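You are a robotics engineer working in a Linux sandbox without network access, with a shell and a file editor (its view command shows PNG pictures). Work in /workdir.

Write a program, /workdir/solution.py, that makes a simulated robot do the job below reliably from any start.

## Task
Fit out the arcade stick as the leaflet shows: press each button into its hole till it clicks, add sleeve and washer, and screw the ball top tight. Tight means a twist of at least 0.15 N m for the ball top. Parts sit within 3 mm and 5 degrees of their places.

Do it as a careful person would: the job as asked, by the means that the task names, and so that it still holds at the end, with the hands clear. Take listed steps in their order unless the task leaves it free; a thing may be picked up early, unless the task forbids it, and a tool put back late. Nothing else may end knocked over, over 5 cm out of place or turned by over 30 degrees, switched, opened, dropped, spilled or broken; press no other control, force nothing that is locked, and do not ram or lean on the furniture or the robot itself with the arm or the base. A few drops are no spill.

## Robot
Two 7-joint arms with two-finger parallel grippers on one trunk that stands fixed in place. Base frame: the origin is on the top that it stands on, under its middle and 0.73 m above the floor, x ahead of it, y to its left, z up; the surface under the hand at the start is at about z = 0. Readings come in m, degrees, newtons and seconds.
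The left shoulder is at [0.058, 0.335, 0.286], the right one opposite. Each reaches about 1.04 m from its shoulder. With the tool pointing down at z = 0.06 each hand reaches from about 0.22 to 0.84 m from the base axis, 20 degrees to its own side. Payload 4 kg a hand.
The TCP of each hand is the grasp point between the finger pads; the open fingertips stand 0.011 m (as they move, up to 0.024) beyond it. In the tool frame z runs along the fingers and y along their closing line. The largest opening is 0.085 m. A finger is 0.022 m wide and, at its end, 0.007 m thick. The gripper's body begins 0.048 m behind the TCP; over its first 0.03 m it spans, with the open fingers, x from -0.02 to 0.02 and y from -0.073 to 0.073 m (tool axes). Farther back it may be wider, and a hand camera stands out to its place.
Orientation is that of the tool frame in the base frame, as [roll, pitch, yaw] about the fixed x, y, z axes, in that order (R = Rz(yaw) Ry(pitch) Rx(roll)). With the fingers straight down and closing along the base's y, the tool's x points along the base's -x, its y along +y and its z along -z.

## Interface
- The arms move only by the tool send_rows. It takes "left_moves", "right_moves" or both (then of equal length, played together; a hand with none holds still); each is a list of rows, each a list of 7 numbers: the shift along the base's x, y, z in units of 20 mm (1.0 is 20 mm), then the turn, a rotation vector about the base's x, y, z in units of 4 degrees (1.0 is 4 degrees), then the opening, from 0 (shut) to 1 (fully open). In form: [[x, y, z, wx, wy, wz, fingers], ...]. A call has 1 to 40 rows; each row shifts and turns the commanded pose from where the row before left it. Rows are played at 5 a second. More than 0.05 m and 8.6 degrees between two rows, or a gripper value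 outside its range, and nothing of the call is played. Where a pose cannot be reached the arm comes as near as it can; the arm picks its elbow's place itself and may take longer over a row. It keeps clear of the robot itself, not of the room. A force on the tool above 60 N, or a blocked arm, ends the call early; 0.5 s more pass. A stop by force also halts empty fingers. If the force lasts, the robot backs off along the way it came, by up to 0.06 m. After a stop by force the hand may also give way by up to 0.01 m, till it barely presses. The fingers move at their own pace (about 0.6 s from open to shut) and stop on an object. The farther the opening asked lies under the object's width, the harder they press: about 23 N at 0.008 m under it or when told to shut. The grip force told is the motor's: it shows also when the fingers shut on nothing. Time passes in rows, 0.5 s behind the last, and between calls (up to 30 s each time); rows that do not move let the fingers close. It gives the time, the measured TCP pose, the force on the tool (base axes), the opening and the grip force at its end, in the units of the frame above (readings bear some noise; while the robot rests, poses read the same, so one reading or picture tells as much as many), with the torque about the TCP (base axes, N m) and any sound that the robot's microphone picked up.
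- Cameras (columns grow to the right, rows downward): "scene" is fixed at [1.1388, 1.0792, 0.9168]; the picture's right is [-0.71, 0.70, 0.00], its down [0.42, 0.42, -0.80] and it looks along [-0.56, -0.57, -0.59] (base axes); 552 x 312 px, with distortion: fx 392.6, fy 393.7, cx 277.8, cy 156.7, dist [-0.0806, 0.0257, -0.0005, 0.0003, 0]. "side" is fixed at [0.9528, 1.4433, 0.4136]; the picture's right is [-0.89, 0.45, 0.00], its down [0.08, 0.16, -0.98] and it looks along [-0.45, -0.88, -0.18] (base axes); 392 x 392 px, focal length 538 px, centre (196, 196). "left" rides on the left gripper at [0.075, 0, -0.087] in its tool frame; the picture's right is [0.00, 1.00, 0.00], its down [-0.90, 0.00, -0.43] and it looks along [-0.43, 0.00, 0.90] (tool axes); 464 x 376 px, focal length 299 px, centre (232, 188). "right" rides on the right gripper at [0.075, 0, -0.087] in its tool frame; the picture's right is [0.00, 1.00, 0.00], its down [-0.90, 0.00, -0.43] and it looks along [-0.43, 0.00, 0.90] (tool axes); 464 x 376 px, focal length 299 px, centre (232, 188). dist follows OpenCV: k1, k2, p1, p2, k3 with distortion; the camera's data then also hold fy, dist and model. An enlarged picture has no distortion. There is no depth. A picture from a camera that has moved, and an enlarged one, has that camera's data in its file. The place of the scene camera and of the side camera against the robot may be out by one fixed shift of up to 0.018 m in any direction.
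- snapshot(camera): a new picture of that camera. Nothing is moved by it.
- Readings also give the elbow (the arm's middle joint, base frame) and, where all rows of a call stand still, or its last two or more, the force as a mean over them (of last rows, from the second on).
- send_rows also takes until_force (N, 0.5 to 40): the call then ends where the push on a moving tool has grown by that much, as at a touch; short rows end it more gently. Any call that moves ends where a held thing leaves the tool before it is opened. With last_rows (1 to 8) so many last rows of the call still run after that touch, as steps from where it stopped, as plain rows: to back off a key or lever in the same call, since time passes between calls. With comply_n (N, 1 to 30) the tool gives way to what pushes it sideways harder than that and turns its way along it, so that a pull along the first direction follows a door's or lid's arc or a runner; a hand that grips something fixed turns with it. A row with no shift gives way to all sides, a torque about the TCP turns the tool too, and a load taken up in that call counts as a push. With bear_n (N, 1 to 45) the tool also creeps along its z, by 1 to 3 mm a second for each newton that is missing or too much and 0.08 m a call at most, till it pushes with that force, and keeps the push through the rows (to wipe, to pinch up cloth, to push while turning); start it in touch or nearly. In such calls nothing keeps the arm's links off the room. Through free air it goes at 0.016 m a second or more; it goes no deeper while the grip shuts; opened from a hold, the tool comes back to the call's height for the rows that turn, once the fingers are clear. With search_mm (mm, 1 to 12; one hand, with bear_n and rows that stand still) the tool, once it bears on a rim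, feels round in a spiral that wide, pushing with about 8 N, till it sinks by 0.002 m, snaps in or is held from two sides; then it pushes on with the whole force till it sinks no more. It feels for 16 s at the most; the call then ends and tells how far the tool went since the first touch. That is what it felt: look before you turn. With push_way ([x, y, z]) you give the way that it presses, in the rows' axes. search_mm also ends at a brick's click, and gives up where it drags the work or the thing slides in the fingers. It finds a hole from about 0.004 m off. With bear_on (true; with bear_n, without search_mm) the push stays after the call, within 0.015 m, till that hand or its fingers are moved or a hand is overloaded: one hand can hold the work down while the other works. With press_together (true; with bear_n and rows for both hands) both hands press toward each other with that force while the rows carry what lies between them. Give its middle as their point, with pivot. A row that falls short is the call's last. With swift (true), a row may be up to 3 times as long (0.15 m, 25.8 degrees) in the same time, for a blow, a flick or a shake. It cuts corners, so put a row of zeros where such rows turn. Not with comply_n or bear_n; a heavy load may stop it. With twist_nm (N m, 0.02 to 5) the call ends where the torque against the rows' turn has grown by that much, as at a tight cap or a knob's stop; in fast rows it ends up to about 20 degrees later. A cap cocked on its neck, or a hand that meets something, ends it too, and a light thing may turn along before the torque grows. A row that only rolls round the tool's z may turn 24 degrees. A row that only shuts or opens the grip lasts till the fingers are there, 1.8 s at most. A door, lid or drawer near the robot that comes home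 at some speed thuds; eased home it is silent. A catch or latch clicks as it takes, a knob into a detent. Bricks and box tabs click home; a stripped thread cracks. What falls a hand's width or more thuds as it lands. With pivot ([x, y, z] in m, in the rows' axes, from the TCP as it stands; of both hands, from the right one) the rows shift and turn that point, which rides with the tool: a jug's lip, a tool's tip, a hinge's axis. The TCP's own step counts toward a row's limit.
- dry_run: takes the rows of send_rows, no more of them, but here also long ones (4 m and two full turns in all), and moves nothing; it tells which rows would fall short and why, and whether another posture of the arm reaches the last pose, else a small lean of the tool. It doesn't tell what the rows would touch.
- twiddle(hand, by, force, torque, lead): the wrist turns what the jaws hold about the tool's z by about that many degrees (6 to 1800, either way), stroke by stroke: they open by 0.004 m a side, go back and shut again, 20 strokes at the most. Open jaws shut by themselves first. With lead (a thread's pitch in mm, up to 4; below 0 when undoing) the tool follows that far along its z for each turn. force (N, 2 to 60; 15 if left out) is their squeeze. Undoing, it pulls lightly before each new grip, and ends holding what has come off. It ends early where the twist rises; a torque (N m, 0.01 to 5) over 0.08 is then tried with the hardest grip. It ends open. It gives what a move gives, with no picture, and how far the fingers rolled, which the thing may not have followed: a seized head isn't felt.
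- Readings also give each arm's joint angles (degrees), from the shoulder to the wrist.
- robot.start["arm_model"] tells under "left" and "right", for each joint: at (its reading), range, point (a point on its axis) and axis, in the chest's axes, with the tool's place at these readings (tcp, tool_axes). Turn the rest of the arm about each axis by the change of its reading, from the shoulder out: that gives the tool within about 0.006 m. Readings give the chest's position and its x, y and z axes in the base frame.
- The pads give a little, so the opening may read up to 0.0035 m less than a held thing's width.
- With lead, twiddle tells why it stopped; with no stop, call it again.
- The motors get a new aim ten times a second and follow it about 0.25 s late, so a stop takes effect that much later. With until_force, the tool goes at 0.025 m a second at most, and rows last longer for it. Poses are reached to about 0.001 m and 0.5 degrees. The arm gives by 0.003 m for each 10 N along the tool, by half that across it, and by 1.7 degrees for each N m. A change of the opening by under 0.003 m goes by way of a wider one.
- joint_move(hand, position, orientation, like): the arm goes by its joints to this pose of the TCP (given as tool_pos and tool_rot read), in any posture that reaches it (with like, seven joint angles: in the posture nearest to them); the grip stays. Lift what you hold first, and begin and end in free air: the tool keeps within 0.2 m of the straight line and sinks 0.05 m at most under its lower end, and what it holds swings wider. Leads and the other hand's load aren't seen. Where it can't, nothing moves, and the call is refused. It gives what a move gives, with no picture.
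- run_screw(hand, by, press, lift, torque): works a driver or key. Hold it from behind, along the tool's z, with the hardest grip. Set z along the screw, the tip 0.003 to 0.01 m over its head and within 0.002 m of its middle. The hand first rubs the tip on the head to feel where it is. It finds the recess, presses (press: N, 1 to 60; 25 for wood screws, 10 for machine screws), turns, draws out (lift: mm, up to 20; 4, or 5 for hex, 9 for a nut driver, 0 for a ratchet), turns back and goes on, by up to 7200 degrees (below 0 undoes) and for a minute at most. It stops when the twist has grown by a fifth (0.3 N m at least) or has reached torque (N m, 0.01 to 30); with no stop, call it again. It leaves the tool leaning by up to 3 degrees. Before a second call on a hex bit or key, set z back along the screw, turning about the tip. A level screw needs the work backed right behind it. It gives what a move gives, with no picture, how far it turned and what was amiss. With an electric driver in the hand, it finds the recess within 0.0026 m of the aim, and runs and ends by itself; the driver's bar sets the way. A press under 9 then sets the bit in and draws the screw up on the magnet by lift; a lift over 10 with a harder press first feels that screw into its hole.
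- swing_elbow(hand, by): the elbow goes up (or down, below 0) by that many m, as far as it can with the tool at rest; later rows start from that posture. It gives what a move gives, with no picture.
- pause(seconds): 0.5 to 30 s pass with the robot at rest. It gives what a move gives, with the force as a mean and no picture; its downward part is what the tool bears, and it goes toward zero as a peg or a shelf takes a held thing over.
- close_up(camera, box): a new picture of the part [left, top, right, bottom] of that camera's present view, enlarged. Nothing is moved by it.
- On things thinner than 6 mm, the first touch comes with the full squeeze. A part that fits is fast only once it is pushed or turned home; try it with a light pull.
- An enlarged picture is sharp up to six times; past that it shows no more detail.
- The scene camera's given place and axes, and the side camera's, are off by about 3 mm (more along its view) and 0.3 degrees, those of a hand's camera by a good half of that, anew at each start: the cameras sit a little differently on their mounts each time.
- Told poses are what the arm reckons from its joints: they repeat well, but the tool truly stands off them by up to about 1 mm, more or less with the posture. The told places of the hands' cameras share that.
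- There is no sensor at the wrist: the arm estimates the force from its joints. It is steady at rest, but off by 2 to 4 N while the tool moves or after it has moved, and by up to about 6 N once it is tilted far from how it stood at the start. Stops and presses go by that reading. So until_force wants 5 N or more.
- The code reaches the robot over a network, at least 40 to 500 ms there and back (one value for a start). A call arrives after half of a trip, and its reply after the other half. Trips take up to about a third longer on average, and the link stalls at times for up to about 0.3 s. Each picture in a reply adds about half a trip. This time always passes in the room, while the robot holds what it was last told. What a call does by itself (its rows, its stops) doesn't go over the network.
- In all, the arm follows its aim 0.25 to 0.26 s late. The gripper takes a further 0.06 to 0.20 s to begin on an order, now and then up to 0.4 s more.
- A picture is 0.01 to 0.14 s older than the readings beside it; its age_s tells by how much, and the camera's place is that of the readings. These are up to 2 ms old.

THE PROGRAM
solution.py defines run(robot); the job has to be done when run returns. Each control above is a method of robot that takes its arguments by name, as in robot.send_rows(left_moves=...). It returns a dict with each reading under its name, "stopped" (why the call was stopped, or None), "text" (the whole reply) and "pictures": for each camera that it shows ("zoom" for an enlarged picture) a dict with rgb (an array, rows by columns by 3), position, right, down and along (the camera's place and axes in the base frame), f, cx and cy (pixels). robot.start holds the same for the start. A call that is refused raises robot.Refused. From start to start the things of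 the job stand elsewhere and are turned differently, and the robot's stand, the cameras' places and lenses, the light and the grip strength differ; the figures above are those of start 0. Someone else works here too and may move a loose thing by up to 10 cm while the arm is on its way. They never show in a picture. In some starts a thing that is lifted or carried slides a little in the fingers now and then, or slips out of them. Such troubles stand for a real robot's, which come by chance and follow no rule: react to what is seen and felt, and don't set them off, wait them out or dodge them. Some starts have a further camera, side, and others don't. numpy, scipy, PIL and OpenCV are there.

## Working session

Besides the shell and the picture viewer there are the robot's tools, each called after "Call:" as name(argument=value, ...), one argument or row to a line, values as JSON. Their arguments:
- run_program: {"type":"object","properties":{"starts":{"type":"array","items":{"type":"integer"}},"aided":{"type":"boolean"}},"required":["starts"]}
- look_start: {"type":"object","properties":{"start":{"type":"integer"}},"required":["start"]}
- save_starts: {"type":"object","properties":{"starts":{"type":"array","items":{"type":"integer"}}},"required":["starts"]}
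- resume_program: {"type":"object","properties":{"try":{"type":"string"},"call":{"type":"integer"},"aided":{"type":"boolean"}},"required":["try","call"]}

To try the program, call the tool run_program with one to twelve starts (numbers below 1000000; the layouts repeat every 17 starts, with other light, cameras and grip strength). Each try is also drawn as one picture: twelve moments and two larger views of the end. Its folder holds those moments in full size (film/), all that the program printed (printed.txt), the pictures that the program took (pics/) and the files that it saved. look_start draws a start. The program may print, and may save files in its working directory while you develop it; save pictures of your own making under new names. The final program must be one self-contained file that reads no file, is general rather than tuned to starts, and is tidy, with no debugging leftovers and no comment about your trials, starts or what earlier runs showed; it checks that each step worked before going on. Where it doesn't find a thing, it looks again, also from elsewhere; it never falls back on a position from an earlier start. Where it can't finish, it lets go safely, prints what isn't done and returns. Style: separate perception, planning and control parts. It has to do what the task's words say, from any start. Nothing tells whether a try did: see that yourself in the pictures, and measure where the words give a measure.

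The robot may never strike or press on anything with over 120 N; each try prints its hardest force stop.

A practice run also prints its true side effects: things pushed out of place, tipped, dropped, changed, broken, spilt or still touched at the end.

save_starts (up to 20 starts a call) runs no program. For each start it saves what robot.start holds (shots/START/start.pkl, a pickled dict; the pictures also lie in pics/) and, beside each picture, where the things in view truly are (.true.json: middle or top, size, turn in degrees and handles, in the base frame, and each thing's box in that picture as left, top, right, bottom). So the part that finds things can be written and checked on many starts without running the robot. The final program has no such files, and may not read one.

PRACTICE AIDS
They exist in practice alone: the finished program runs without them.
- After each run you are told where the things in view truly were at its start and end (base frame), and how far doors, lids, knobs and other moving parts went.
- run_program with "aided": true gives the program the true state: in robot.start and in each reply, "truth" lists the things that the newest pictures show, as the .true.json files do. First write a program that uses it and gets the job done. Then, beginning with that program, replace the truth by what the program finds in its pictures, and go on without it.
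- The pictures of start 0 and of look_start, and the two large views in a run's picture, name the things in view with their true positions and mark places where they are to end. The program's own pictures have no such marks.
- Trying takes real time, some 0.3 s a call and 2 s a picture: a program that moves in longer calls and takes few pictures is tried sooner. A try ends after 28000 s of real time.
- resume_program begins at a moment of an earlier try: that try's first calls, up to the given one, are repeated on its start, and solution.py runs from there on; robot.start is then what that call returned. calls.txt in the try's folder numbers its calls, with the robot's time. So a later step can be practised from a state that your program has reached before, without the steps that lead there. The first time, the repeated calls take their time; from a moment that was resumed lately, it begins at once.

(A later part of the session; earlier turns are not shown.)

```bash
cd /workdir && cat src/30_planning.py
```

```text
# ======================================================================================
# Planning
# ======================================================================================

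HOVER = 0.108           # the hand and its load travel above this height, which clears the things on the table
MAX_SLANT = 62          # degrees that the tool may point away from straight down
APPROACH_PLAY = 0.011   # how much wider than a part the fingers stand when they come for it
RELEASE_PLAY = 0.005    # and when they let go of it


@dataclass(frozen=True)
class Fitting:
    """Heights of a part's grip point over the panel on its way in."""
    entry: float        # where it first meets its hole or the shaft
    caught: float       # where it can no longer miss
    releases: tuple     # where it may be let go, the best first


BUTTON_FITTING = Fitting(0.0255, 0.0200, (0.007, 0.0105, 0.014, 0.018))
FITTINGS = {BIG_BUTTON: BUTTON_FITTING, START_BUTTON: BUTTON_FITTING,
            SLEEVE: Fitting(0.060, 0.046, (0.019, 0.027, 0.035)),
            WASHER: Fitting(0.036, 0.024, (0.007, 0.012, 0.018)),
            BALL: Fitting(0.051, 0.0492, (0.044,))}


def spin(axis, angles):
    """Rotation matrices about one axis, for many angles."""
    k = np.cross(np.eye(3), axis)
    angles = np.asarray(angles, float)[..., None, None]
    return np.eye(3) + np.sin(angles) * k + (1 - np.cos(angles)) * (k @ k)


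def apply(R, v):
    return np.einsum("...ij,...j->...i", R, v)


class Chain:
    """Kinematics of one arm, for many postures at once."""
    SWIVELS = np.radians(np.arange(-100, 101, 20))

    def __init__(self, model, chest):
        self.limits = np.radians(model["range"])
        self.points = chest.to_world(model["point"])
        self.axes = unit(model["axis"]) @ chest.R.T
        self.tcp = chest.to_world(model["tcp"])
        self.tool = chest.R @ Rotation.from_matrix(np.transpose(model["tool_axes"])).as_matrix()
        straight = self.forward(-np.radians(model["at"])[None])
        self.tcp, self.tool, self.points, self.axes = (x[0] for x in straight)
        self.signs = np.sign([a[2] if i % 2 == 0 else a[1] for i, a in enumerate(self.axes)])
        self.shoulder = self.points[1]

    def forward(self, q):
        """TCP, tool axes, joint points and joint axes of the postures q."""
        R, t = np.tile(np.eye(3), (len(q), 1, 1)), np.zeros((len(q), 3))
        points, axes = [], []
        for i in range(7):
            points.append(R @ self.points[i] + t)
            axes.append(R @ self.axes[i])
            R = R @ spin(self.axes[i], q[:, i])
            t = points[-1] - R @ self.points[i]
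        return R @ self.tcp + t, R @ self.tool, np.stack(points, 1), np.stack(axes, 1)

    def pose(self, q):
        p, R, _, _ = self.forward(q[None])
        return Pose(p[0], R[0])

    def track(self, q, p, R, steps=4):
        """Takes the postures q to the poses (p, R) by least joint motion; tells which arrive."""
        for step in range(steps + 1):
            tcp, tool, points, axes = self.forward(q)
            twist = 0.5 * np.cross(tool, R, axis=1).sum(2)
            error = np.concatenate([p - tcp, 0.3 * twist], 1)
            if step < steps:
                J = np.concatenate([np.cross(axes, tcp[:, None] - points), 0.3 * axes], 2)
                normal = J.transpose(0, 2, 1) @ J + 2e-5 * np.eye(6)
                dq = (J @ np.linalg.solve(normal, error[..., None]))[..., 0]
                q = q + dq * np.minimum(1, 0.4 / (np.abs(dq).max(1, keepdims=True) + 1e-9))
        return q, length(error) < 5e-4

    def slack(self, q):
        """Degrees left to the nearest joint limit; a stretched elbow counts as a limit."""
        room = np.degrees(np.minimum(q - self.limits[:, 0], self.limits[:, 1] - q))
        bend = np.degrees(q[:, 3])
        room[:, 3] = np.minimum(bend - 14, 3 * (np.degrees(self.limits[3, 1]) - bend))
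        return room.min(1)

    def solve(self, p, R):
        """Postures that reach the poses (p, R), and for each the number of its pose."""
        upper, fore = np.diff(self.points[[1, 3, 5], 2])
        reach = p - R[:, :, 2] * (self.tcp[2] - self.points[5, 2]) - self.shoulder
        index = np.repeat(np.flatnonzero((length(reach) > 0.22) & (length(reach) < upper + fore)),
                          len(self.SWIVELS))
        if not len(index):
            return np.zeros((0, 7)), index
        swivel = np.resize(self.SWIVELS, len(index))[:, None]
        span, n = length(reach[index])[:, None], unit(reach[index])
        side = unit(np.cross(UP, n))
        out = np.cos(swivel) * np.cross(n, side) + np.sin(swivel) * side
        along = (upper ** 2 - fore ** 2 + span ** 2) / (2 * span)
        z = (along * n + np.sqrt(np.maximum(upper ** 2 - along ** 2, 0)) * out) / upper
        y = np.cross(out, n)
        arm = np.stack([np.cross(y, z), y, z], 2)
        bend = np.arccos(np.clip((span[:, 0] ** 2 - upper ** 2 - fore ** 2) / (2 * upper * fore), -1, 1))
        wrist = (arm @ spin([0.0, 1.0, 0.0], bend)).transpose(0, 2, 1) @ R[index] @ self.tool.T
        q = np.concatenate([np.column_stack([self._zyz(arm, a), bend, self._zyz(wrist, b)])
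                            for a in (1, -1) for b in (1, -1)]) * self.signs
        index = np.tile(index, 4)
        keep = self.slack(q) > -10
        q, arrived = self.track(q[keep], p[index[keep]], R[index[keep]], 3)
        good = arrived & (self.slack(q) > 3)
        return q[good], index[keep][good]

    @staticmethod
    def _zyz(M, sign):
        return np.column_stack([np.arctan2(sign * M[:, 1, 2], sign * M[:, 0, 2]),
                                sign * np.arccos(np.clip(M[:, 2, 2], -1, 1)),
                                np.arctan2(sign * M[:, 2, 1], -sign * M[:, 2, 0])])

    def links(self, q):
        """Shoulder, elbow, wrist, the root of the gripper, the TCP and the camera of each posture."""
        tcp, tool, points, _ = self.forward(q)
        return np.stack([points[:, 1], points[:, 3], points[:, 5], tcp - 0.11 * tool[:, :, 2], tcp,
                         tcp + tool @ np.array([0.07, 0.0, -0.12])], 1)

    @cached_property
    def rest_postures(self):
        """Postures with the hand near the shoulder and well over the table."""
        azimuth, radius, height, yaw, pitch = (x.ravel() for x in np.meshgrid(
            np.sign(self.shoulder[1]) * np.arange(-60, 121, 20), (0.2, 0.27, 0.35), (0.19, 0.26, 0.34),
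            (-90, 0, 90, 180), (0, 25)))
        p = self.shoulder * [1, 1, 0] + radius[:, None] * direction(azimuth, 0 * azimuth + 90).T + height[:, None] * UP
        q = self.solve(p, tool_axes(azimuth + yaw, pitch))[0]
        return q[self.slack(q) > 8]


def box_distance(local, low, high):
    d = np.maximum(low - local, local - high)
    return length(np.maximum(d, 0)) + np.minimum(d.max(-1), 0)


def cylinder_distance(points, base, axis, radius, bottom, top):
    offset = points - base
    h = offset @ axis
    out = np.sqrt(np.maximum(np.einsum("...i,...i", offset, offset) - h * h, 0)) - radius
    over = np.maximum(bottom - h, h - top)
    return np.hypot(np.maximum(out, 0), np.maximum(over, 0)) + np.minimum(np.maximum(out, over), 0)


def segment_distance(points, a, b):
    t = np.clip(np.sum((points - a) * (b - a), -1) / np.sum((b - a) ** 2, -1), 0, 1)
    return length(points - a - t[..., None] * (b - a))


def outside_hull(spots, corners):
    """How far spots (x, y) lie outside the convex hull of others; below 0 inside."""
    hull = cv2.convexHull(np.array(corners, np.float32))[:, 0].astype(float)
    outward = unit(np.roll(hull, -1, 0) - hull)[:, ::-1] * [1, -1]
    return (spots @ outward.T - np.sum(hull * outward, 1)).max(-1)


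def part_distance(points, part):
    if part.shape is BALL:
        return length(points - part.centre) - BALL.radius
    return np.min([cylinder_distance(points, part.centre, part.axis, max(a[0], b[0]), a[1], b[1])
                   for a, b in part.shape.walls], 0)


def hand_spheres(gap):
    """Spheres (x, y, z, radius) that cover the gripper and its camera, in the tool frame."""
    y, z = gap / 2, tip_reach(gap)
    finger = [(x, y + dy, z - dz, 0.0) for x in (-FINGER_HALF_WIDTH, 0.0, FINGER_HALF_WIDTH)
              for dy, dz in ((0, 0), (0.007, 0), (0.0135, 0.007))]
    finger += [(x, y + 0.0065, z - dz, 0.007) for x in (-0.005, 0.005) for dz in (0.016, 0.026, 0.036)]
    finger += [(0, y + 0.015, z - 0.055, 0.02), (0, (y + 0.065) / 2, -0.05, 0.023), (0, 0.054, -0.078, 0.023)]
    finger = np.array(finger)
    body = [(0, 0, -0.075, 0.03), (0, 0, -0.115, 0.04), (0, 0, -0.155, 0.042), (-0.04, 0, -0.1, 0.026),
            (0.079, 0, -0.1, 0.028), (0.05, 0, -0.115, 0.016),
            (0.06, -0.028, -0.153, 0.024), (0.06, 0.028, -0.153, 0.024)]
    return np.concatenate([finger, finger * [1, -1, 1, 1], body])


def load_spheres(held):
    """Spheres that cover a held part, in the tool frame."""
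    shape = held.shape
    if shape in (BALL, WASHER):
        return np.array([[*held.centre, shape.radius]])
    heights = np.linspace(shape.bottom + 0.6 * shape.radius, shape.top - 0.5 * shape.radius, 3)
    return np.array([[*(held.centre + h * held.axis), 1.15 * shape.radius] for h in heights])


def place_spheres(p, R, spheres):
    return p[:, None] + np.einsum("nij,kj->nki", R, spheres[:, :3])


def lowest_point(p, R, spheres):
    return (place_spheres(p, R, spheres)[..., 2] - spheres[:, 3]).min(1)


class Obstacles:
    """Distance to all that one arm must not touch. Things known only roughly are padded."""

    def __init__(self, world, own, other_links, parts, floor=MAT_THICKNESS):
        self.world, self.own, self.other_links, self.parts, self.floor = world, own, other_links, parts, floor

    def without(self, part):
        others = [p for p in self.parts if p.kind != part.kind or length(p.centre - part.centre) > 0.012]
        return Obstacles(self.world, self.own, self.other_links, others, self.floor)

    def with_floor(self, height):
        return Obstacles(self.world, self.own, self.other_links, self.parts, height)

    def robot(self, points):
        """The post between the arms and the other arm."""
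        a = self.other_links
        found = [cylinder_distance(points, np.zeros(3), UP, 0.058, 0.0, 0.09),
                 box_distance(points, np.array([-0.11, -0.04, 0.075]), np.array([0.078, 0.04, 0.125])),
                 segment_distance(points, np.array([0.0, 0.0, 0.11]), np.array([-0.24, 0.0, 1.05])) - 0.05,
                 segment_distance(points, a[0] * [1, 1, 0], a[0]) - 0.07,
                 segment_distance(points, a[0], a[1]) - 0.085, segment_distance(points, a[1], a[2]) - 0.08,
                 segment_distance(points, a[2], a[3]) - 0.075, segment_distance(points, a[3], a[4]) - 0.095,
                 length(points - a[5]) - 0.08]
        return np.min(found, 0)

    def room(self, points):
        """The table, the leaflet's stand, the wall with its shelf behind it, and the next workplace."""
        found = points[..., 2] - self.floor
        if self.world.leaflet is None:
            return found
        local = self.world.leaflet.to_local(points)
        slope = unit(LEAFLET_TOP)
        sheet = local[..., 2] * slope[1] - local[..., 1] * slope[2]
        stand = np.max([sheet, np.abs(local[..., 0]) - LEAFLET_HALF_WIDTH, local[..., 2] - LEAFLET_TOP[2]], 0)
        shelf = box_distance(local, np.array([-9, -0.04, 0.63]), np.array([9, 9, 9]))
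        brackets = box_distance(local, np.array([-9, 0.14, 0.5]), np.array([9, 9, 9]))
        neighbour = box_distance(local, np.array([0.7, -9, -9]), np.array([9, 9, 0.28]))
        return np.min([found, stand - 0.008, 0.175 - local[..., 1], shelf, brackets, neighbour], 0)

    def things(self, points):
        """The case with its shaft and the parts; beyond 0.06 m the distance to a part is not told."""
        world, found = self.world, np.full(points.shape[:-1], np.inf)
        if world.case is not None:
            local = world.case.to_local(points)
            found = np.minimum(box_distance(local, np.r_[-CASE_HALF, -PANEL_HEIGHT], np.r_[CASE_HALF, 0]),
                               cylinder_distance(local, np.r_[RINGS[STICK, :2], 0], UP, 0.0045, 0, STUD_TOP))
        for part in self.parts:
            near = (np.abs(points - part.centre) < 0.1).all(-1)
            found[near] = np.minimum(found[near], part_distance(points[near], part))
        return found

    def cloth(self, points):
        """A rough distance to the heap of cloth, which is soft and only better avoided."""
        if len(self.world.cloth) < 8:
            return np.full(points.shape[:-1], np.inf)
        return np.maximum(0.45 * points[..., 2] + 0.9 * outside_hull(points[..., :2], self.world.cloth),
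                          points[..., 2] - 0.11)

    def clearance(self, points, radii):
        """Least distance from each row of spheres to anything."""
        found = np.minimum(np.minimum(self.robot(points), self.room(points)), self.things(points))
        return (found - radii).min(-1)

    def hand_clearance(self, p, R, spheres):
        points = place_spheres(p, R, spheres)
        column = segment_distance(points, self.own.shoulder * [1, 1, 0], self.own.shoulder) - 0.062
        return np.minimum(self.clearance(points, spheres[:, 3]), (column - spheres[:, 3]).min(-1))

    def arm_clearance(self, q):
        links = self.own.links(q)
        points = np.concatenate([links[:, [i]] + t[:, None] * (links[:, [i + 1]] - links[:, [i]])
                                 for i, t in enumerate((np.linspace(0.3, 1, 6), np.linspace(0.2, 1, 5),
                                                        np.array([0.25, 0.5])))], 1)
        found = np.minimum(self.robot(points), self.room(points))
        found = np.minimum(found, points[..., 2] - 0.1)
        return np.minimum(found.min(1) - 0.048, segment_distance(links[:, 5], links[:, 0], links[:, 1]) - 0.095)

    def posture_clearance(self, q, spheres):
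        p, R, _, _ = self.own.forward(q)
        return np.minimum(self.hand_clearance(p, R, spheres), self.arm_clearance(q))


@dataclass
class Reach:
    """A way to bring the tool to a pose: the posture over it, from where it goes straight in."""
    cost: float
    hover: np.ndarray
    pose: Pose
    clearance: float
    index: int      # of the pose among those offered


def travel_time(a, b):
    return np.degrees(np.abs(a - b)).max(-1) / 20


def rank_reaches(obstacles, q_now, p, R, back, spheres, cost=0.0, need=0.001, count=6):
    """The best ways to reach one of the poses (p, R), each from a hover at p + back."""
    if not len(p):
        return []
    chain = obstacles.own
    back, cost = np.broadcast_to(back, p.shape), np.broadcast_to(cost, len(p))
    clear = obstacles.hand_clearance(p, R, spheres)
    index = np.flatnonzero(clear > need)
    if back.any():
        for share in (0.15, 0.35, 0.65, 1.0):
            index = index[obstacles.hand_clearance(p[index] + share * back[index], R[index], spheres) > need]
    softness = (obstacles.cloth(place_spheres(p, R, spheres)) - spheres[:, 3]).min(1)
    cost = cost + 150 * np.maximum(0.012 - clear, 0) + 60 * np.maximum(0.01 - softness, 0)
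    index = index[np.argsort(cost[index], kind="stable")]
    for batch in np.array_split(index, max(1, len(index) // 150)):
        hover, which = chain.solve(p[batch] + back[batch], R[batch])
        which = batch[which]
        if not len(which):
            continue
        q, arrived = chain.track(hover, p[which], R[which])
        slack = np.minimum(chain.slack(hover), chain.slack(q))
        room = np.minimum(obstacles.arm_clearance(hover), obstacles.arm_clearance(q))
        elbow = chain.links(q)[:, 1, 2]
        wrist = np.degrees(np.minimum(np.abs(q[:, 5]), np.abs(hover[:, 5])))
        total = (cost[which] + 0.25 * travel_time(hover, q_now) + 0.15 * np.maximum(18 - slack, 0)
                 + 40 * np.maximum(0.05 - room, 0) + 3 * np.maximum(0.58 - elbow, 0)
                 + 0.08 * np.maximum(20 - wrist, 0) + 0.5 * travel_time(hover, q))
        good = np.flatnonzero(arrived & (slack > 4) & (room > 0.004))
        good = good[np.argsort(total[good])]
        good = good[np.sort(np.unique(which[good], return_index=True)[1])][:count]
        if len(good):
            return [Reach(total[k], hover[k], Pose(p[i], R[i]), clear[i], i) for k, i in zip(good, which[good])]
    return []


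def tool_axes(yaw, pitch):
    """Fingers down, the camera looking toward yaw, then tipped that way by pitch (degrees)."""
    return spin(UP, np.radians(yaw)) @ spin([0.0, 1.0, 0.0], -np.radians(pitch)) @ np.diag([-1.0, 1.0, -1.0])


def plan_route(obstacles, start, goal, spheres, rng):
    """Postures that lead from start to goal along straight lines in joint space, or None."""
    chain = obstacles.own
    ends = np.array([start, goal])
    at_ends = obstacles.posture_clearance(ends, spheres)
    end_p, end_R, _, _ = chain.forward(ends)

    def is_free(a, b):
        q = np.linspace(a, b, 3 + int(np.degrees(np.abs(a - b)).max() / 1.5))
        p = chain.forward(q)[0]
        if p[:, 2].min() < min(p[0, 2], p[-1, 2]) - 0.04 or segment_distance(p, p[0], p[-1] + 1e-6).max() > 0.17:
            return False
        need = np.min([np.full(len(q), 0.014)] + [at_ends[k] - 0.002 + 0.03 * np.abs(q - ends[k]).max(1)
                                                  for k in (0, 1)], 0)
        return (obstacles.posture_clearance(q, spheres) > need).all()

    if is_free(start, goal):
        return [goal]
    rises = np.repeat([0.03, 0.06, 0.1, 0.16], 2)
    lifted, arrived = chain.track(np.tile(ends, (4, 1)), np.tile(end_p, (4, 1)) + rises[:, None] * UP,
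                                  np.tile(end_R, (4, 1, 1)), 6)
    nodes = np.concatenate([ends, lifted[arrived & (chain.slack(lifted) > 2)]])
    between = np.linspace(start, goal, 7)[1:-1]
    raised, arrived = chain.track(between, chain.forward(between)[0] * [1, 1, 0] + (end_p[:, 2].max() + 0.03) * UP,
                                  chain.forward(between)[1], 6)
    nodes = np.concatenate([nodes, between, raised[arrived & (chain.slack(raised) > 2)]])
    blocked = {(0, 1)}
    free = set()
    for spread in (0.0, 0.25, 0.5, 0.9):
        if spread:
            extra = start + rng.random((250, 1)) * (goal - start) + rng.normal(0, spread, (250, 7))
            extra = extra[(chain.slack(extra) > 5) & (chain.forward(extra)[1][:, 2, 2] < -0.3)]
            nodes = np.concatenate([nodes, extra[obstacles.posture_clearance(extra, spheres) > 0.025][:30]])
        usable = np.r_[True, True, obstacles.posture_clearance(nodes[2:], spheres) > min(0.014, at_ends.min())]
        cost = (travel_time(nodes[:, None], nodes[None]) + 1.2) * np.outer(usable, usable)
        cost += 3 * chain.forward(nodes)[0][:, 2] * (cost > 0)
        for _ in range(120):
            for i, j in blocked:
                cost[i, j] = cost[j, i] = 0
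            distance, previous = dijkstra(cost, indices=0, return_predecessors=True)
            if not np.isfinite(distance[1]):
                break
            path = [1]
            while path[0] != 0:
                path.insert(0, previous[path[0]])
            for edge in zip(path, path[1:]):
                if edge not in free and not is_free(nodes[edge[0]], nodes[edge[1]]):
                    blocked.add(edge)
                    break
                free.add(edge)
            else:
                return list(nodes[path[1:]])
    return None


def plan_views(obstacles, q_now, target, distances, spheres, slant=0.0, earlier=()):
    """Ways to aim the hand's camera at a point, about slant degrees off the vertical, unlike the earlier views."""
    yaw, pitch, distance = (x.ravel() for x in np.meshgrid(np.arange(0, 360, 20), np.arange(-26, 50, 12), distances))
    R = tool_axes(yaw, pitch)
    along = R @ CAMERA_AXES[2]
    p = target - along * distance[:, None] - R @ CAMERA_PLACE
    cost = 0.06 * np.abs(angle_between(along, -UP) - slant) + 15 * np.abs(distance - distances[0])
    for view in earlier:
        cost = cost + 0.08 * np.maximum(1.3 * slant - angle_between(along, view.axes[2]), 0)
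        cost = cost + 0.04 * np.maximum(90 - angle_between(R[:, :, 1], view.axes[0]), 0)
    return rank_reaches(obstacles.with_floor(HOVER - 0.025), q_now, p, R, np.zeros(3), spheres, cost, need=0.025)


def plan_parking(obstacles, q_now, work, other_shoulder):
    """Postures in which this arm is out of the other's way to the work, the best first; it stays if it may."""
    chain = obstacles.own
    q = np.concatenate([q_now[None], chain.rest_postures])
    links = chain.links(q)
    body = np.concatenate([links[:, 1:], (links[:, 1:] + links[:, :-1]) / 2], 1)[..., :2]
    apart = np.min([segment_distance(body, other_shoulder[:2], spot[:2]).min(1) for spot in work], 0)
    cost = 0.15 * travel_time(q, q_now) - 20 * np.minimum(apart, 0.28)
    cost[0] -= 0.8
    for batch in np.array_split(np.argsort(cost), len(q) // 500 + 1):
        room = obstacles.with_floor(HOVER + 0.02).posture_clearance(q[batch], hand_spheres(FULL_GAP))
        room[batch == 0] = 0.05
        usable = batch[room > 0.02][np.argsort((cost[batch] - 30 * np.minimum(room, 0.05))[room > 0.02])]
        if len(usable):
            return np.concatenate([q[usable[:6]], q[:1]])


def rise_to_hover(p, R, spheres):
    return np.maximum(HOVER - lowest_point(p, R, spheres), 0.045)[:, None]


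def plain_grip(kind, lean):
    """A part as it sits in the fingers, in the tool frame, when the tool leans from its axis by some degrees."""
    shape = SHAPES[kind]
    return Part(kind, (tip_reach(shape.width) - shape.bite) * UP, UP @ tool_axes(0, lean))


@dataclass
class Grasp:
    reach: Reach
    held: Part      # as it will sit in the fingers
    low: bool       # the fingertips have to go down to the floor


def plan_grasps(obstacles, q_now, part, lean, noise):
    """Ways to grip a part with the tool leaning from its axis; noise(n) gives n costs that vary the choice."""
    shape, floor = part.shape, obstacles.world.floor_under(part)
    R = part.frame.R @ tool_axes(np.arange(0, 360, 10), lean)
    R = R[(angle_between(R[:, :, 2], -UP) < MAX_SLANT) & (np.abs(R[:, 2, 1]) < 0.37)]
    p = part.centre - R[:, :, 2] * (tip_reach(shape.width) - shape.bite)
    spheres = np.concatenate([hand_spheres(shape.width + APPROACH_PLAY), hand_spheres(shape.width)[:9]])
    padded = spheres + np.outer(spheres[:, 3] > 0.01, [0, 0, 0, 0.004])
    rise = np.maximum(floor + 0.002 - lowest_point(p, R, padded), 0)
    p = p + rise[:, None] * (UP - R[:, :, 1] * R[:, 2, 1:2]) / (1 - R[:, 2, 1:2] ** 2)
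    grip = np.einsum("nji,nj->ni", R, part.centre - p + 0.0016 * UP * (rise[:, None] > 0))
    keep = (grip[:, 2] < tip_reach(shape.width) + 0.0005 * (shape is SLEEVE) - 0.0004) & (np.abs(grip[:, 0]) < 0.008)
    p, R, rise, grip = (np.concatenate([x[keep]] * 2) for x in (p, R, rise, grip))
    slanted = np.arange(len(p)) >= len(p) / 2
    way = np.where(slanted[:, None], R[:, :, 2] / R[:, 2:, 2], UP)
    cost = 0.015 * angle_between(R[:, :, 2], -UP) + 3 * np.abs(R[:, 2, 1]) + 2 * slanted + noise(len(p))
    reaches = rank_reaches(obstacles.with_floor(-0.02), q_now, p, R, way * rise_to_hover(p, R, spheres),
                           hand_spheres(shape.width + APPROACH_PLAY), cost + 0.04 * abs(lean), need=0.0012)
    return [Grasp(r, Part(part.kind, grip[r.index], part.axis @ r.pose.R), rise[r.index] > 0) for r in reaches]


def plan_pick(obstacles, q_now, part, max_lean, can_follow, noise):
    """The best grasps of a part among those after which can_follow(held, posture) finds a way on."""
    found = []
    for size in (x for x in (0, 10, 19, 29, 45, 57, 72, 87) if x <= max_lean):
        for lean in {size, -size}:
            grasps = plan_grasps(obstacles, q_now, part, lean, noise)
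            if grasps and can_follow(grasps[0].held, grasps[0].reach.hover):
                found += grasps
        if any(g.reach.clearance > 0.0035 and g.reach.cost < 8 for g in found):
            break
    return sorted(found, key=lambda g: g.reach.cost)[:6]


def plan_carry(obstacles, q_now, held, centres, costs, frame, tilt, need):
    """Ways to bring the held part's grip point to one of the centres, its axis tilted from the frame's z."""
    down = tool_axes(0, 0)
    R = np.concatenate([frame @ spin(UP, np.radians(np.arange(0, 360, 12)))
                        @ align(down @ held.axis, direction(azimuth, tilt)) @ down
                        for azimuth in ((0, 180) if tilt else (0,))])
    R = R[angle_between(R[:, :, 2], -UP) < MAX_SLANT]
    p = (np.reshape(centres, (-1, 1, 3)) - R @ held.centre).reshape(-1, 3)
    R, costs = np.tile(R, (len(centres), 1, 1)), np.repeat(costs, len(R))
    spheres = hand_spheres(held.shape.width + RELEASE_PLAY)
    back = UP * rise_to_hover(p, R, np.concatenate([spheres, load_spheres(held)]))
    return rank_reaches(obstacles, q_now, p, R, back, spheres, costs, need)


def plan_insertion(obstacles, q_now, held, step):
    if angle_between(held.axis, -UP) > held.shape.max_lean + 6:
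        return []
    world, heights = obstacles.world, np.array(FITTINGS[held.shape].releases)
    return plan_carry(obstacles, q_now, held, [world.home(step, h).centre for h in heights],
                      250 * (heights - heights[0]), world.case.R, 0, need=0.002)


def pose_for(held, target, R):
    """The tool's pose, turned least from R, that puts the held part on the target."""
    R = align(R @ held.axis, target.axis) @ R
    return Pose(target.centre - R @ held.centre, R)


def release_pose(obstacles, q_now, held, step, R):
    """The lowest pose on the way in at which the opened fingers touch nothing, or None."""
    for height in FITTINGS[held.shape].releases:
        pose = pose_for(held, obstacles.world.home(step, height), R)
        p, axes = pose.p[None], pose.R[None]
        q, arrived = obstacles.own.track(q_now[None], p, axes, 6)
        if (obstacles.hand_clearance(p, axes, hand_spheres(held.shape.width + RELEASE_PLAY))[0] > 0.0012
                and arrived[0] and obstacles.own.slack(q)[0] > 2):
            return pose
    return None


def free_spots(obstacles, near, shoulders):
    """Level spots with room around them and in easy reach from one of the shoulders, and a cost for each."""
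    world = obstacles.world
    spots = np.unique(np.round(np.reshape(world.level, (-1, 2)) / 0.002), axis=0) * 0.002
    spots = spots[outside_hull(spots, world.table) < 0.005]
    spots = np.concatenate([spots, [near[:2]]])
    points = np.column_stack([spots, np.full(len(spots), 0.02)])
    room = np.min([obstacles.things(points), obstacles.cloth(points) + 0.02, obstacles.robot(points) - 0.04], 0)
    strain = np.min([np.abs(length(spots - s[:2]) - 0.45) for s in shoulders], 0)
    cost = 4 * length(spots - near[:2]) + 60 * np.maximum(0.055 - room, 0) + 25 * np.maximum(strain - 0.15, 0)
    cost[-1] += 3
    chosen = []
    for k in np.argsort(cost):
        if room[k] > 0.022 and strain[k] < 0.26 and all(length(spots[k] - spots[j]) > 0.03 for j in chosen):
            chosen.append(k)
    return spots[chosen[:14]], cost[chosen[:14]]


def plan_put_down(obstacles, q_now, held, spots, costs, tilt):
    """Ways to set the held part on one of the spots: upright if the tilt is 0, else on its side."""
    height = MAT_THICKNESS - Part(held.kind, np.zeros(3), direction(0, tilt)).lowest
    centres = np.column_stack([spots, np.full(len(spots), height)])
    return plan_carry(obstacles.with_floor(-0.005), q_now, held, centres, costs, np.eye(3), tilt, need=0.005)


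def plan_press(obstacles, q_now, button):
    """Ways to set the shut fingertips on the middle of a button."""
    yaw, lean = (x.ravel() for x in np.meshgrid(np.arange(0, 360, 15), (0, 10, -10, 20, -20)))
    R = button.frame.R @ tool_axes(yaw, lean)
    low_edge = -np.sign(R[:, :, 0] @ button.axis) * 0.009 * (lean != 0)
    tips = np.column_stack([low_edge, 0 * low_edge, np.full(len(R), tip_reach(0))])
    p = button.centre + button.axis * button.shape.top - apply(R, tips)
    return rank_reaches(obstacles.without(button), q_now, p, R, 0.05 * UP, hand_spheres(0), 0.15 * np.abs(lean))
```

```bash
cd /workdir && cat src/40_control.py src/50_lookout.py
```

```text
# ======================================================================================
# Control
# ======================================================================================

class Setback(Exception):
    """A step went wrong in a way that a fresh look and another try may mend."""


class Slipped(Setback):
    """The held part left the fingers."""


class Arm:
    """One arm with its gripper and camera. Rows are relative, so it keeps the commanded pose."""

    def __init__(self, robot, name):
        self.robot, self.name, self.reading = robot, name, robot.start
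        chest = Pose(np.array(robot.start["chest position"]), np.transpose(robot.start["chest axes"]))
        self.chain = Chain(robot.start["arm_model"][name], chest)
        self.aim = self.pose
        self.opening = float(np.clip(self.gap / FULL_GAP, 0, 1))
        self.mount = np.zeros(6)    # shift and turn of the camera on its mount; zero till it is measured
        self.held = None            # the part in the fingers, in the tool frame
        self.sounds = []

    @property
    def pose(self):
        axes = Rotation.from_euler("xyz", self.reading[self.name + "_tool_rot"], degrees=True)
        return Pose(np.array(self.reading[self.name + "_tool_pos"]), axes.as_matrix())

    @property
    def q(self):
        return np.radians(self.reading[self.name + "_joint angles"])

    @property
    def gap(self):
        return self.reading[self.name + "_finger_gap"]

    @property
    def load(self):
        """The held part, in the base frame."""
        return self.held.out_of_frame(self.pose)

    @property
    def spheres(self):
        return np.concatenate([hand_spheres(self.gap)] + ([load_spheres(self.held)] if self.held else []))

    def _take(self, reply):
        self.reading = reply
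        self.sounds += [line for line in reply["text"].splitlines() if line.startswith("heard")]
        if self.held is not None and ("left the tool" in reply["text"] or self.gap < self.held.shape.radius):
            self.aim = self.pose
            raise Slipped("the part slipped out of the fingers")

    def _rows(self, start, goal, step):
        shift, twist = goal.p - start.p, np.degrees(rotvec_of(goal.R @ start.R.T))
        count = int(np.clip(np.ceil(max(length(shift) / step, length(twist) / 6)), 1, 38))
        return [[*map(float, shift / count / 0.02), *map(float, twist / count / 4), self.opening]] * count

    def _still(self, count):
        return [[0.0] * 6 + [self.opening]] * count

    def _send(self, rows, **options):
        self._take(self.robot.send_rows(**{self.name + "_moves": rows}, **options))

    def settle(self):
        self._send(self._still(2))

    def corrected(self, goal):
        """The pose to command so that the tool comes to the goal; in free air it rests slightly off its aim."""
        return Pose(goal.p + self.aim.p - self.pose.p, goal.R @ self.pose.R.T @ self.aim.R)

    def move(self, goal, step=0.012):
        """Straight to a pose through free air."""
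        self._send(self._rows(self.aim, goal, step) + self._still(1))
        self.aim = goal
        if self.reading["stopped"] or "out of reach" in self.reading["text"]:
            self.aim = self.pose
            if length(self.pose.p - goal.p) > 0.004:
                raise Setback("the hand did not get where it was sent")

    def feel(self, goal, force=6.0, step=0.005):
        """Straight toward a pose till something is touched; tells whether it was."""
        start = self.aim
        self._send(self._rows(start, goal, step), until_force=force)
        text, way = self.reading["text"], unit(goal.p - start.p)
        self.aim = goal
        if "out of reach" in text or (self.reading["stopped"] and "row's line" not in text):
            self.aim = self.pose
            if length(self.pose.p - goal.p) > 0.003 and not self.reading["stopped"]:
                raise Setback("the hand did not get where it was sent")
        elif self.reading["stopped"]:
            self.aim = Pose(start.p + way * ((self.pose.p - start.p) @ way), goal.R)
        return bool(self.reading["stopped"])

    def search(self, way, width_mm, force=8.0):
        """Feels round in a spiral till the held part sinks onto its place."""
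        self._send(self._still(4), bear_n=force, search_mm=width_mm, push_way=[float(x) for x in way])
        self.aim = self.pose

    def set_gap(self, gap):
        """Opens or shuts the fingers and waits for them."""
        self.opening = float(np.clip(gap / FULL_GAP, 0, 1))
        self._send(self._still(3))

    def release(self, gap):
        self.held = None
        self.set_gap(gap)

    def joint_move(self, q):
        """By the joints to a posture; tells whether the robot took the order."""
        goal = self.chain.pose(q)
        try:
            reply = self.robot.joint_move(
                hand=self.name, position=[float(x) for x in goal.p], like=[float(x) for x in np.degrees(q)],
                orientation=[float(x) for x in Rotation.from_matrix(goal.R).as_euler("xyz", degrees=True)])
        except self.robot.Refused:
            return False
        self._take(reply)
        self.aim = goal
        if reply["stopped"] or length(self.pose.p - goal.p) > 0.004:
            self.aim = self.pose
            raise Setback("the arm was stopped on its way")
        return True

    def twiddle(self, degrees, torque, lead_mm):
        """Turns what lies between the fingers; gives the degrees after which the torque was met, or None."""
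        self.held = None
        self._take(self.robot.twiddle(hand=self.name, by=degrees, torque=torque, lead=lead_mm))
        self.aim, self.opening = self.pose, float(np.clip(self.gap / FULL_GAP, 0, 1))
        rolled = re.search(r"fingers rolled: (-?[\d.]+)", self.reading["text"])
        return abs(float(rolled[1])) if rolled and "rose to the torque" in self.reading["text"] else None

    def _view(self, picture):
        return View(picture, self.mount, self.pose, self.gap)

    def snapshot(self):
        return self._view(self.robot.snapshot(camera=self.name)["pictures"][self.name])

    def close_up(self, point, half_size):
        """An enlarged picture of what lies within half_size of a point."""
        lens = self.robot.start["pictures"][self.name]
        size = np.array(lens["rgb"].shape[1::-1], float)
        x = CAMERA_AXES @ (self.pose.to_local(point) - CAMERA_PLACE)
        depth = max(x[2], 0.03)
        half = size * np.clip(lens["f"] * half_size / depth / size[1], 1 / 12, 0.45)
        middle = np.clip([lens["cx"], lens["cy"]] + lens["f"] * x[:2] / depth, half, size - half)
        box = [float(v) for v in (*(middle - half), *(middle + half))]
        return self._view(self.robot.close_up(camera=self.name, box=box)["pictures"]["zoom"])


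class Rig:
    """The two arms and their travel among the known things. One arm works while the other is parked."""

    def __init__(self, robot, world):
        self.world, self.rng = world, np.random.default_rng(0)
        self.working, self.idle = Arm(robot, "left"), Arm(robot, "right")

    def obstacles(self, arm, other_posture=None):
        other = self.idle if arm is self.working else self.working
        posture = other.q if other_posture is None else other_posture
        return Obstacles(self.world, arm.chain, other.chain.links(posture[None])[0], self.world.parts)

    def rise(self, arm):
        """Straight up to the height at which the hand may travel."""
        short = HOVER - lowest_point(arm.aim.p[None], arm.aim.R[None], arm.spheres)[0]
        if short > 0.006:
            arm.move(arm.aim.shifted(short * UP))

    def travel(self, arm, postures):
        """Goes to the first of the postures to which there is a free way, and gives its index."""
        self.rise(arm)
        for index, posture in enumerate(postures):
            if np.abs(posture - arm.q).max() < 0.01:
                return index
            route = plan_route(self.obstacles(arm).with_floor(HOVER - 0.02), arm.q, posture, arm.spheres, self.rng)
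            if route is not None and all(arm.joint_move(q) for q in route):
                return index
        raise Setback("there is no free way for the arm")

    def reach(self, arm, reaches):
        """Goes to the hover of one of the reaches and comes to rest there."""
        index = self.travel(arm, [r.hover for r in reaches])
        arm.settle()
        return index

    def parking(self, arm, work):
        other = self.idle if arm is self.working else self.working
        return plan_parking(self.obstacles(arm), arm.q, work, other.chain.shoulder)

    def park(self, arm, work):
        self.travel(arm, self.parking(arm, work))

    def choose(self, plan, work, switch=True):
        """Makes that arm the working one for which plan(arm, obstacles) finds something, and gives what it finds.

        work holds the places that the other arm has to leave free.
        """
        found = plan(self.working, self.obstacles(self.working))
        for arm, other in [(self.working, self.idle), (self.idle, self.working)][:1 + switch]:
            if not found:
                postures = self.parking(other, work)
                if plan(arm, self.obstacles(arm, postures[0])):
                    self.travel(other, postures)
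                    self.working, self.idle = arm, other
                    found = plan(arm, self.obstacles(arm))
        return found


# ======================================================================================
# The job
# ======================================================================================

# Where the camera is aimed in a search, in the leaflet's frame: before the leaflet first, then all round.
NEAR_AIMS = ((-0.15, -0.16), (0.1, -0.14), (0.33, -0.14), (0.33, -0.36), (0.1, -0.36), (-0.15, -0.38))
FAR_AIMS = ((-0.4, -0.4), (-0.42, -0.12), (0.38, 0.04), (0.56, -0.14), (0.56, -0.4), (0.33, -0.58), (0.05, -0.58))


class Lookout:
    """Moves the cameras about and keeps the world up to date with what they show."""

    def __init__(self, robot, rig):
        self.robot, self.rig, self.world = robot, rig, rig.world

    def look_at(self, target, distances, slant=0, earlier=(), switch=True):
        """Aims the working arm's camera at a point; tells whether it could."""
        rig = self.rig
        reaches = rig.choose(lambda arm, obstacles: plan_views(obstacles, arm.q, target, distances, arm.spheres,
                                                               slant, earlier),
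                             [target], switch and rig.working.held is None)
        if not reaches:
            return False
        try:
            rig.reach(rig.working, reaches)
        except Slipped:
            raise
        except Setback:
            return False
        return True

    def tour(self, first=()):
        """Aims the camera at one place after another, and yields at each."""
        near, far = ([self.world.leaflet.to_world([u, v, 0.02]) for u, v in aims] for aims in (NEAR_AIMS, FAR_AIMS))
        for targets, distances, slant in ((first, (0.34, 0.4, 0.46), 0), (near + far, (0.38, 0.44, 0.32), 0),
                                          (list(first) + near, (0.3, 0.36, 0.42), 35)):
            for target in targets:
                if self.look_at(target, distances, slant):
                    yield self.rig.working

    def locate_leaflet(self):
        rig, pictures = self.rig, self.robot.start["pictures"]
        views = [View(pictures["scene"])]
        views += [View(pictures[arm.name], tool=arm.pose, gap=arm.gap) for arm in (rig.working, rig.idle)]
        self.world.leaflet = find_leaflet(views)
        shoulder = rig.working.chain.shoulder
        for azimuth in (-20, -60, 20):
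            if self.world.leaflet is None:
                p = shoulder * [1, 1, 0] + 0.3 * direction(azimuth, 90) + 0.34 * UP
                rig.travel(rig.working, [r.hover for r in rank_reaches(
                    rig.obstacles(rig.working), rig.working.q, p[None], tool_axes([azimuth], [25]), np.zeros(3),
                    rig.working.spheres)])
                views[0] = View(self.robot.snapshot(camera="scene")["pictures"]["scene"])
                views.append(rig.working.snapshot())
                self.world.leaflet = find_leaflet(views)
        if self.world.leaflet is None:
            raise Setback("the leaflet was not found")

    def locate_case(self):
        world = self.world
        for arm in self.tour([world.case.p] if world.case else []):
            case = find_case(arm.snapshot(), arm.mount)
            if case is not None:
                world.case = case
                world.table += list(case.to_world(np.c_[CASE_HALF * [[1, 1], [1, -1], [-1, 1], [-1, -1]],
                                                        np.zeros(4)])[:, :2])
                return
        raise Setback("the case was not found")

    def calibrate(self):
        """Measures how the working arm's camera sits on its mount, from three looks at the printed rings."""
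        arm, world, views = self.rig.working, self.world, []
        for slant in (10, 30, 30):
            if self.look_at(world.case.p, (0.26, 0.32, 0.4), slant, views, switch=False):
                views.append(arm.snapshot())
        case, mount, share = fit_case(views, world.case, np.zeros(6), world.parts, (7, 5, 4, 3, 2, 1, 0.6, 0.6), True)
        if share > 0.45:
            world.case, arm.mount = case, mount
        return share > 0.45

    def track_case(self):
        """Measures the case anew from where the hand is; tells whether it stood where it was thought to."""
        arm, world = self.rig.working, self.world
        view = arm.snapshot()
        case, _, share = fit_case([view], world.case, arm.mount, world.parts + ([arm.load] if arm.held else []))
        if share < 0.5:
            case = find_case(view, arm.mount)
        if case is None:
            self.locate_case()
            return False
        moved = length(case.to_world(RINGS * [1, 1, 0]) - world.case.to_world(RINGS * [1, 1, 0])).max()
        world.case = case
        return moved < 0.006

    def is_known(self, view, spot):
        pixel = view.project(spot)
        return any(part_distance(view.on_plane(pixel, part.middle), part) < 0.006 for part in self.world.parts)

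    def add_part(self, part):
        """Takes a part into the world, unless its place is taken; one that all but stands upright does so."""
        world = self.world
        if part.tilt < 4:
            part = Part(part.kind, part.middle - UP * (part.shape.bottom + part.shape.top) / 2, UP, part.score)
        if any(part_distance(part.middle, other) < 0.002 for other in world.parts):
            return None
        world.loose.append(part)
        world.table.append(part.centre[:2])
        return part

    def scan(self, near=None, on_case=False):
        """Takes a picture, and a close-up of each blob that may be a missing part or lies near a point."""
        arm, world = self.rig.working, self.world
        view = arm.snapshot()
        if near is None:
            cloth, level = map_table(view)
            world.cloth += [spot for spot in cloth if world.leaflet.to_local([*spot, 0])[1] < 0.1]
            world.level += level
        for kind, spots in spot_parts(view, 0.02).items():
            tries = 4 if kind in HUES else 3 if near is None else 1
            for spot in spots:
                wanted = world.missing(kind) > 0 if near is None else length((spot - near)[:2]) < 0.075
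                top = view.on_plane(view.project(spot), world.case.p + 0.01 * UP)
                floor = MAT_THICKNESS / 2
                if world.over_case(top, 0.004):
                    spot, floor, wanted = top, top[2] - 0.01, wanted and on_case
                local = world.leaflet.to_local(spot)
                on_leaflet = local[1] > 0.01 and abs(local[0]) < LEAFLET_HALF_WIDTH or local[1] > 0.2
                if wanted and tries and not on_leaflet and not self.is_known(view, spot):
                    tries -= 1
                    part = identify_part(arm.close_up(spot, 0.04), kind, spot, floor)
                    if part is not None and -0.012 < part.lowest - floor < 0.06:
                        self.add_part(part)

    def search(self, first=(), on_case=False):
        """Looks round till no part is missing."""
        for _ in self.tour(first):
            self.scan(on_case=on_case)
            if all(self.world.missing(kind) <= 0 for kind in SHAPES):
                return

    def confirm(self, part):
        """A fresh close look at a loose part. Gives the part as it lies now, or forgets it and gives None."""
        view = self.rig.working.close_up(part.middle, 0.036)
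        seen = identify_part(view, part.kind, part.middle, self.world.floor_under(part), part)
        self.world.loose.remove(part)
        if seen is None:
            return None
        if seen.shape is BALL:
            seen = Part(seen.kind, seen.centre, part.axis)
        seen = self.add_part(seen)
        return seen if seen and seen.kind == part.kind else None

    def inspect_ball(self, ball):
        """Looks for the ball's hole from all sides; if none shows, it is taken to lie as was thought."""
        world, views = self.world, []
        while len(views) < 4 and self.look_at(ball.centre, (0.24, 0.3, 0.36), 52, views):
            views.append(self.rig.working.close_up(ball.centre, 0.034))
            seen = match_part(views[-1], [ball], 0.012)
            axis = find_hole(views[-1], seen) if seen else None
            if axis is not None:
                world.loose[world.loose.index(ball)] = ball = Part(ball.kind, seen.centre, axis)
                break
        return ball

    def check_grip(self):
        """Measures anew how the held part sits in the fingers; tells whether it was seen."""
        arm = self.rig.working
        seen = match_held(arm.close_up(arm.load.middle, 0.03), arm.held)
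        if seen is None or abs(seen.centre[1]) > 0.003 or abs(seen.axis[1]) > 0.2:
            return False
        arm.held = Part(seen.kind, seen.centre, arm.held.axis) if seen.shape is BALL else seen
        return True

    def check_place(self, step):
        """The part of a step as it sits at its place, or None if it is not seen there."""
        world, shape = self.world, SHAPES[step[0]]
        home = world.home(step)
        view = self.rig.working.close_up(home.centre + 0.004 * UP, 0.036)
        view.hidden_below = world.home(step, 0.0).centre[2] - 0.0003
        heights = np.linspace(step[2], FITTINGS[shape].entry, 6)
        return match_part(view, [world.home(step, h) for h in heights], 0.004)
```

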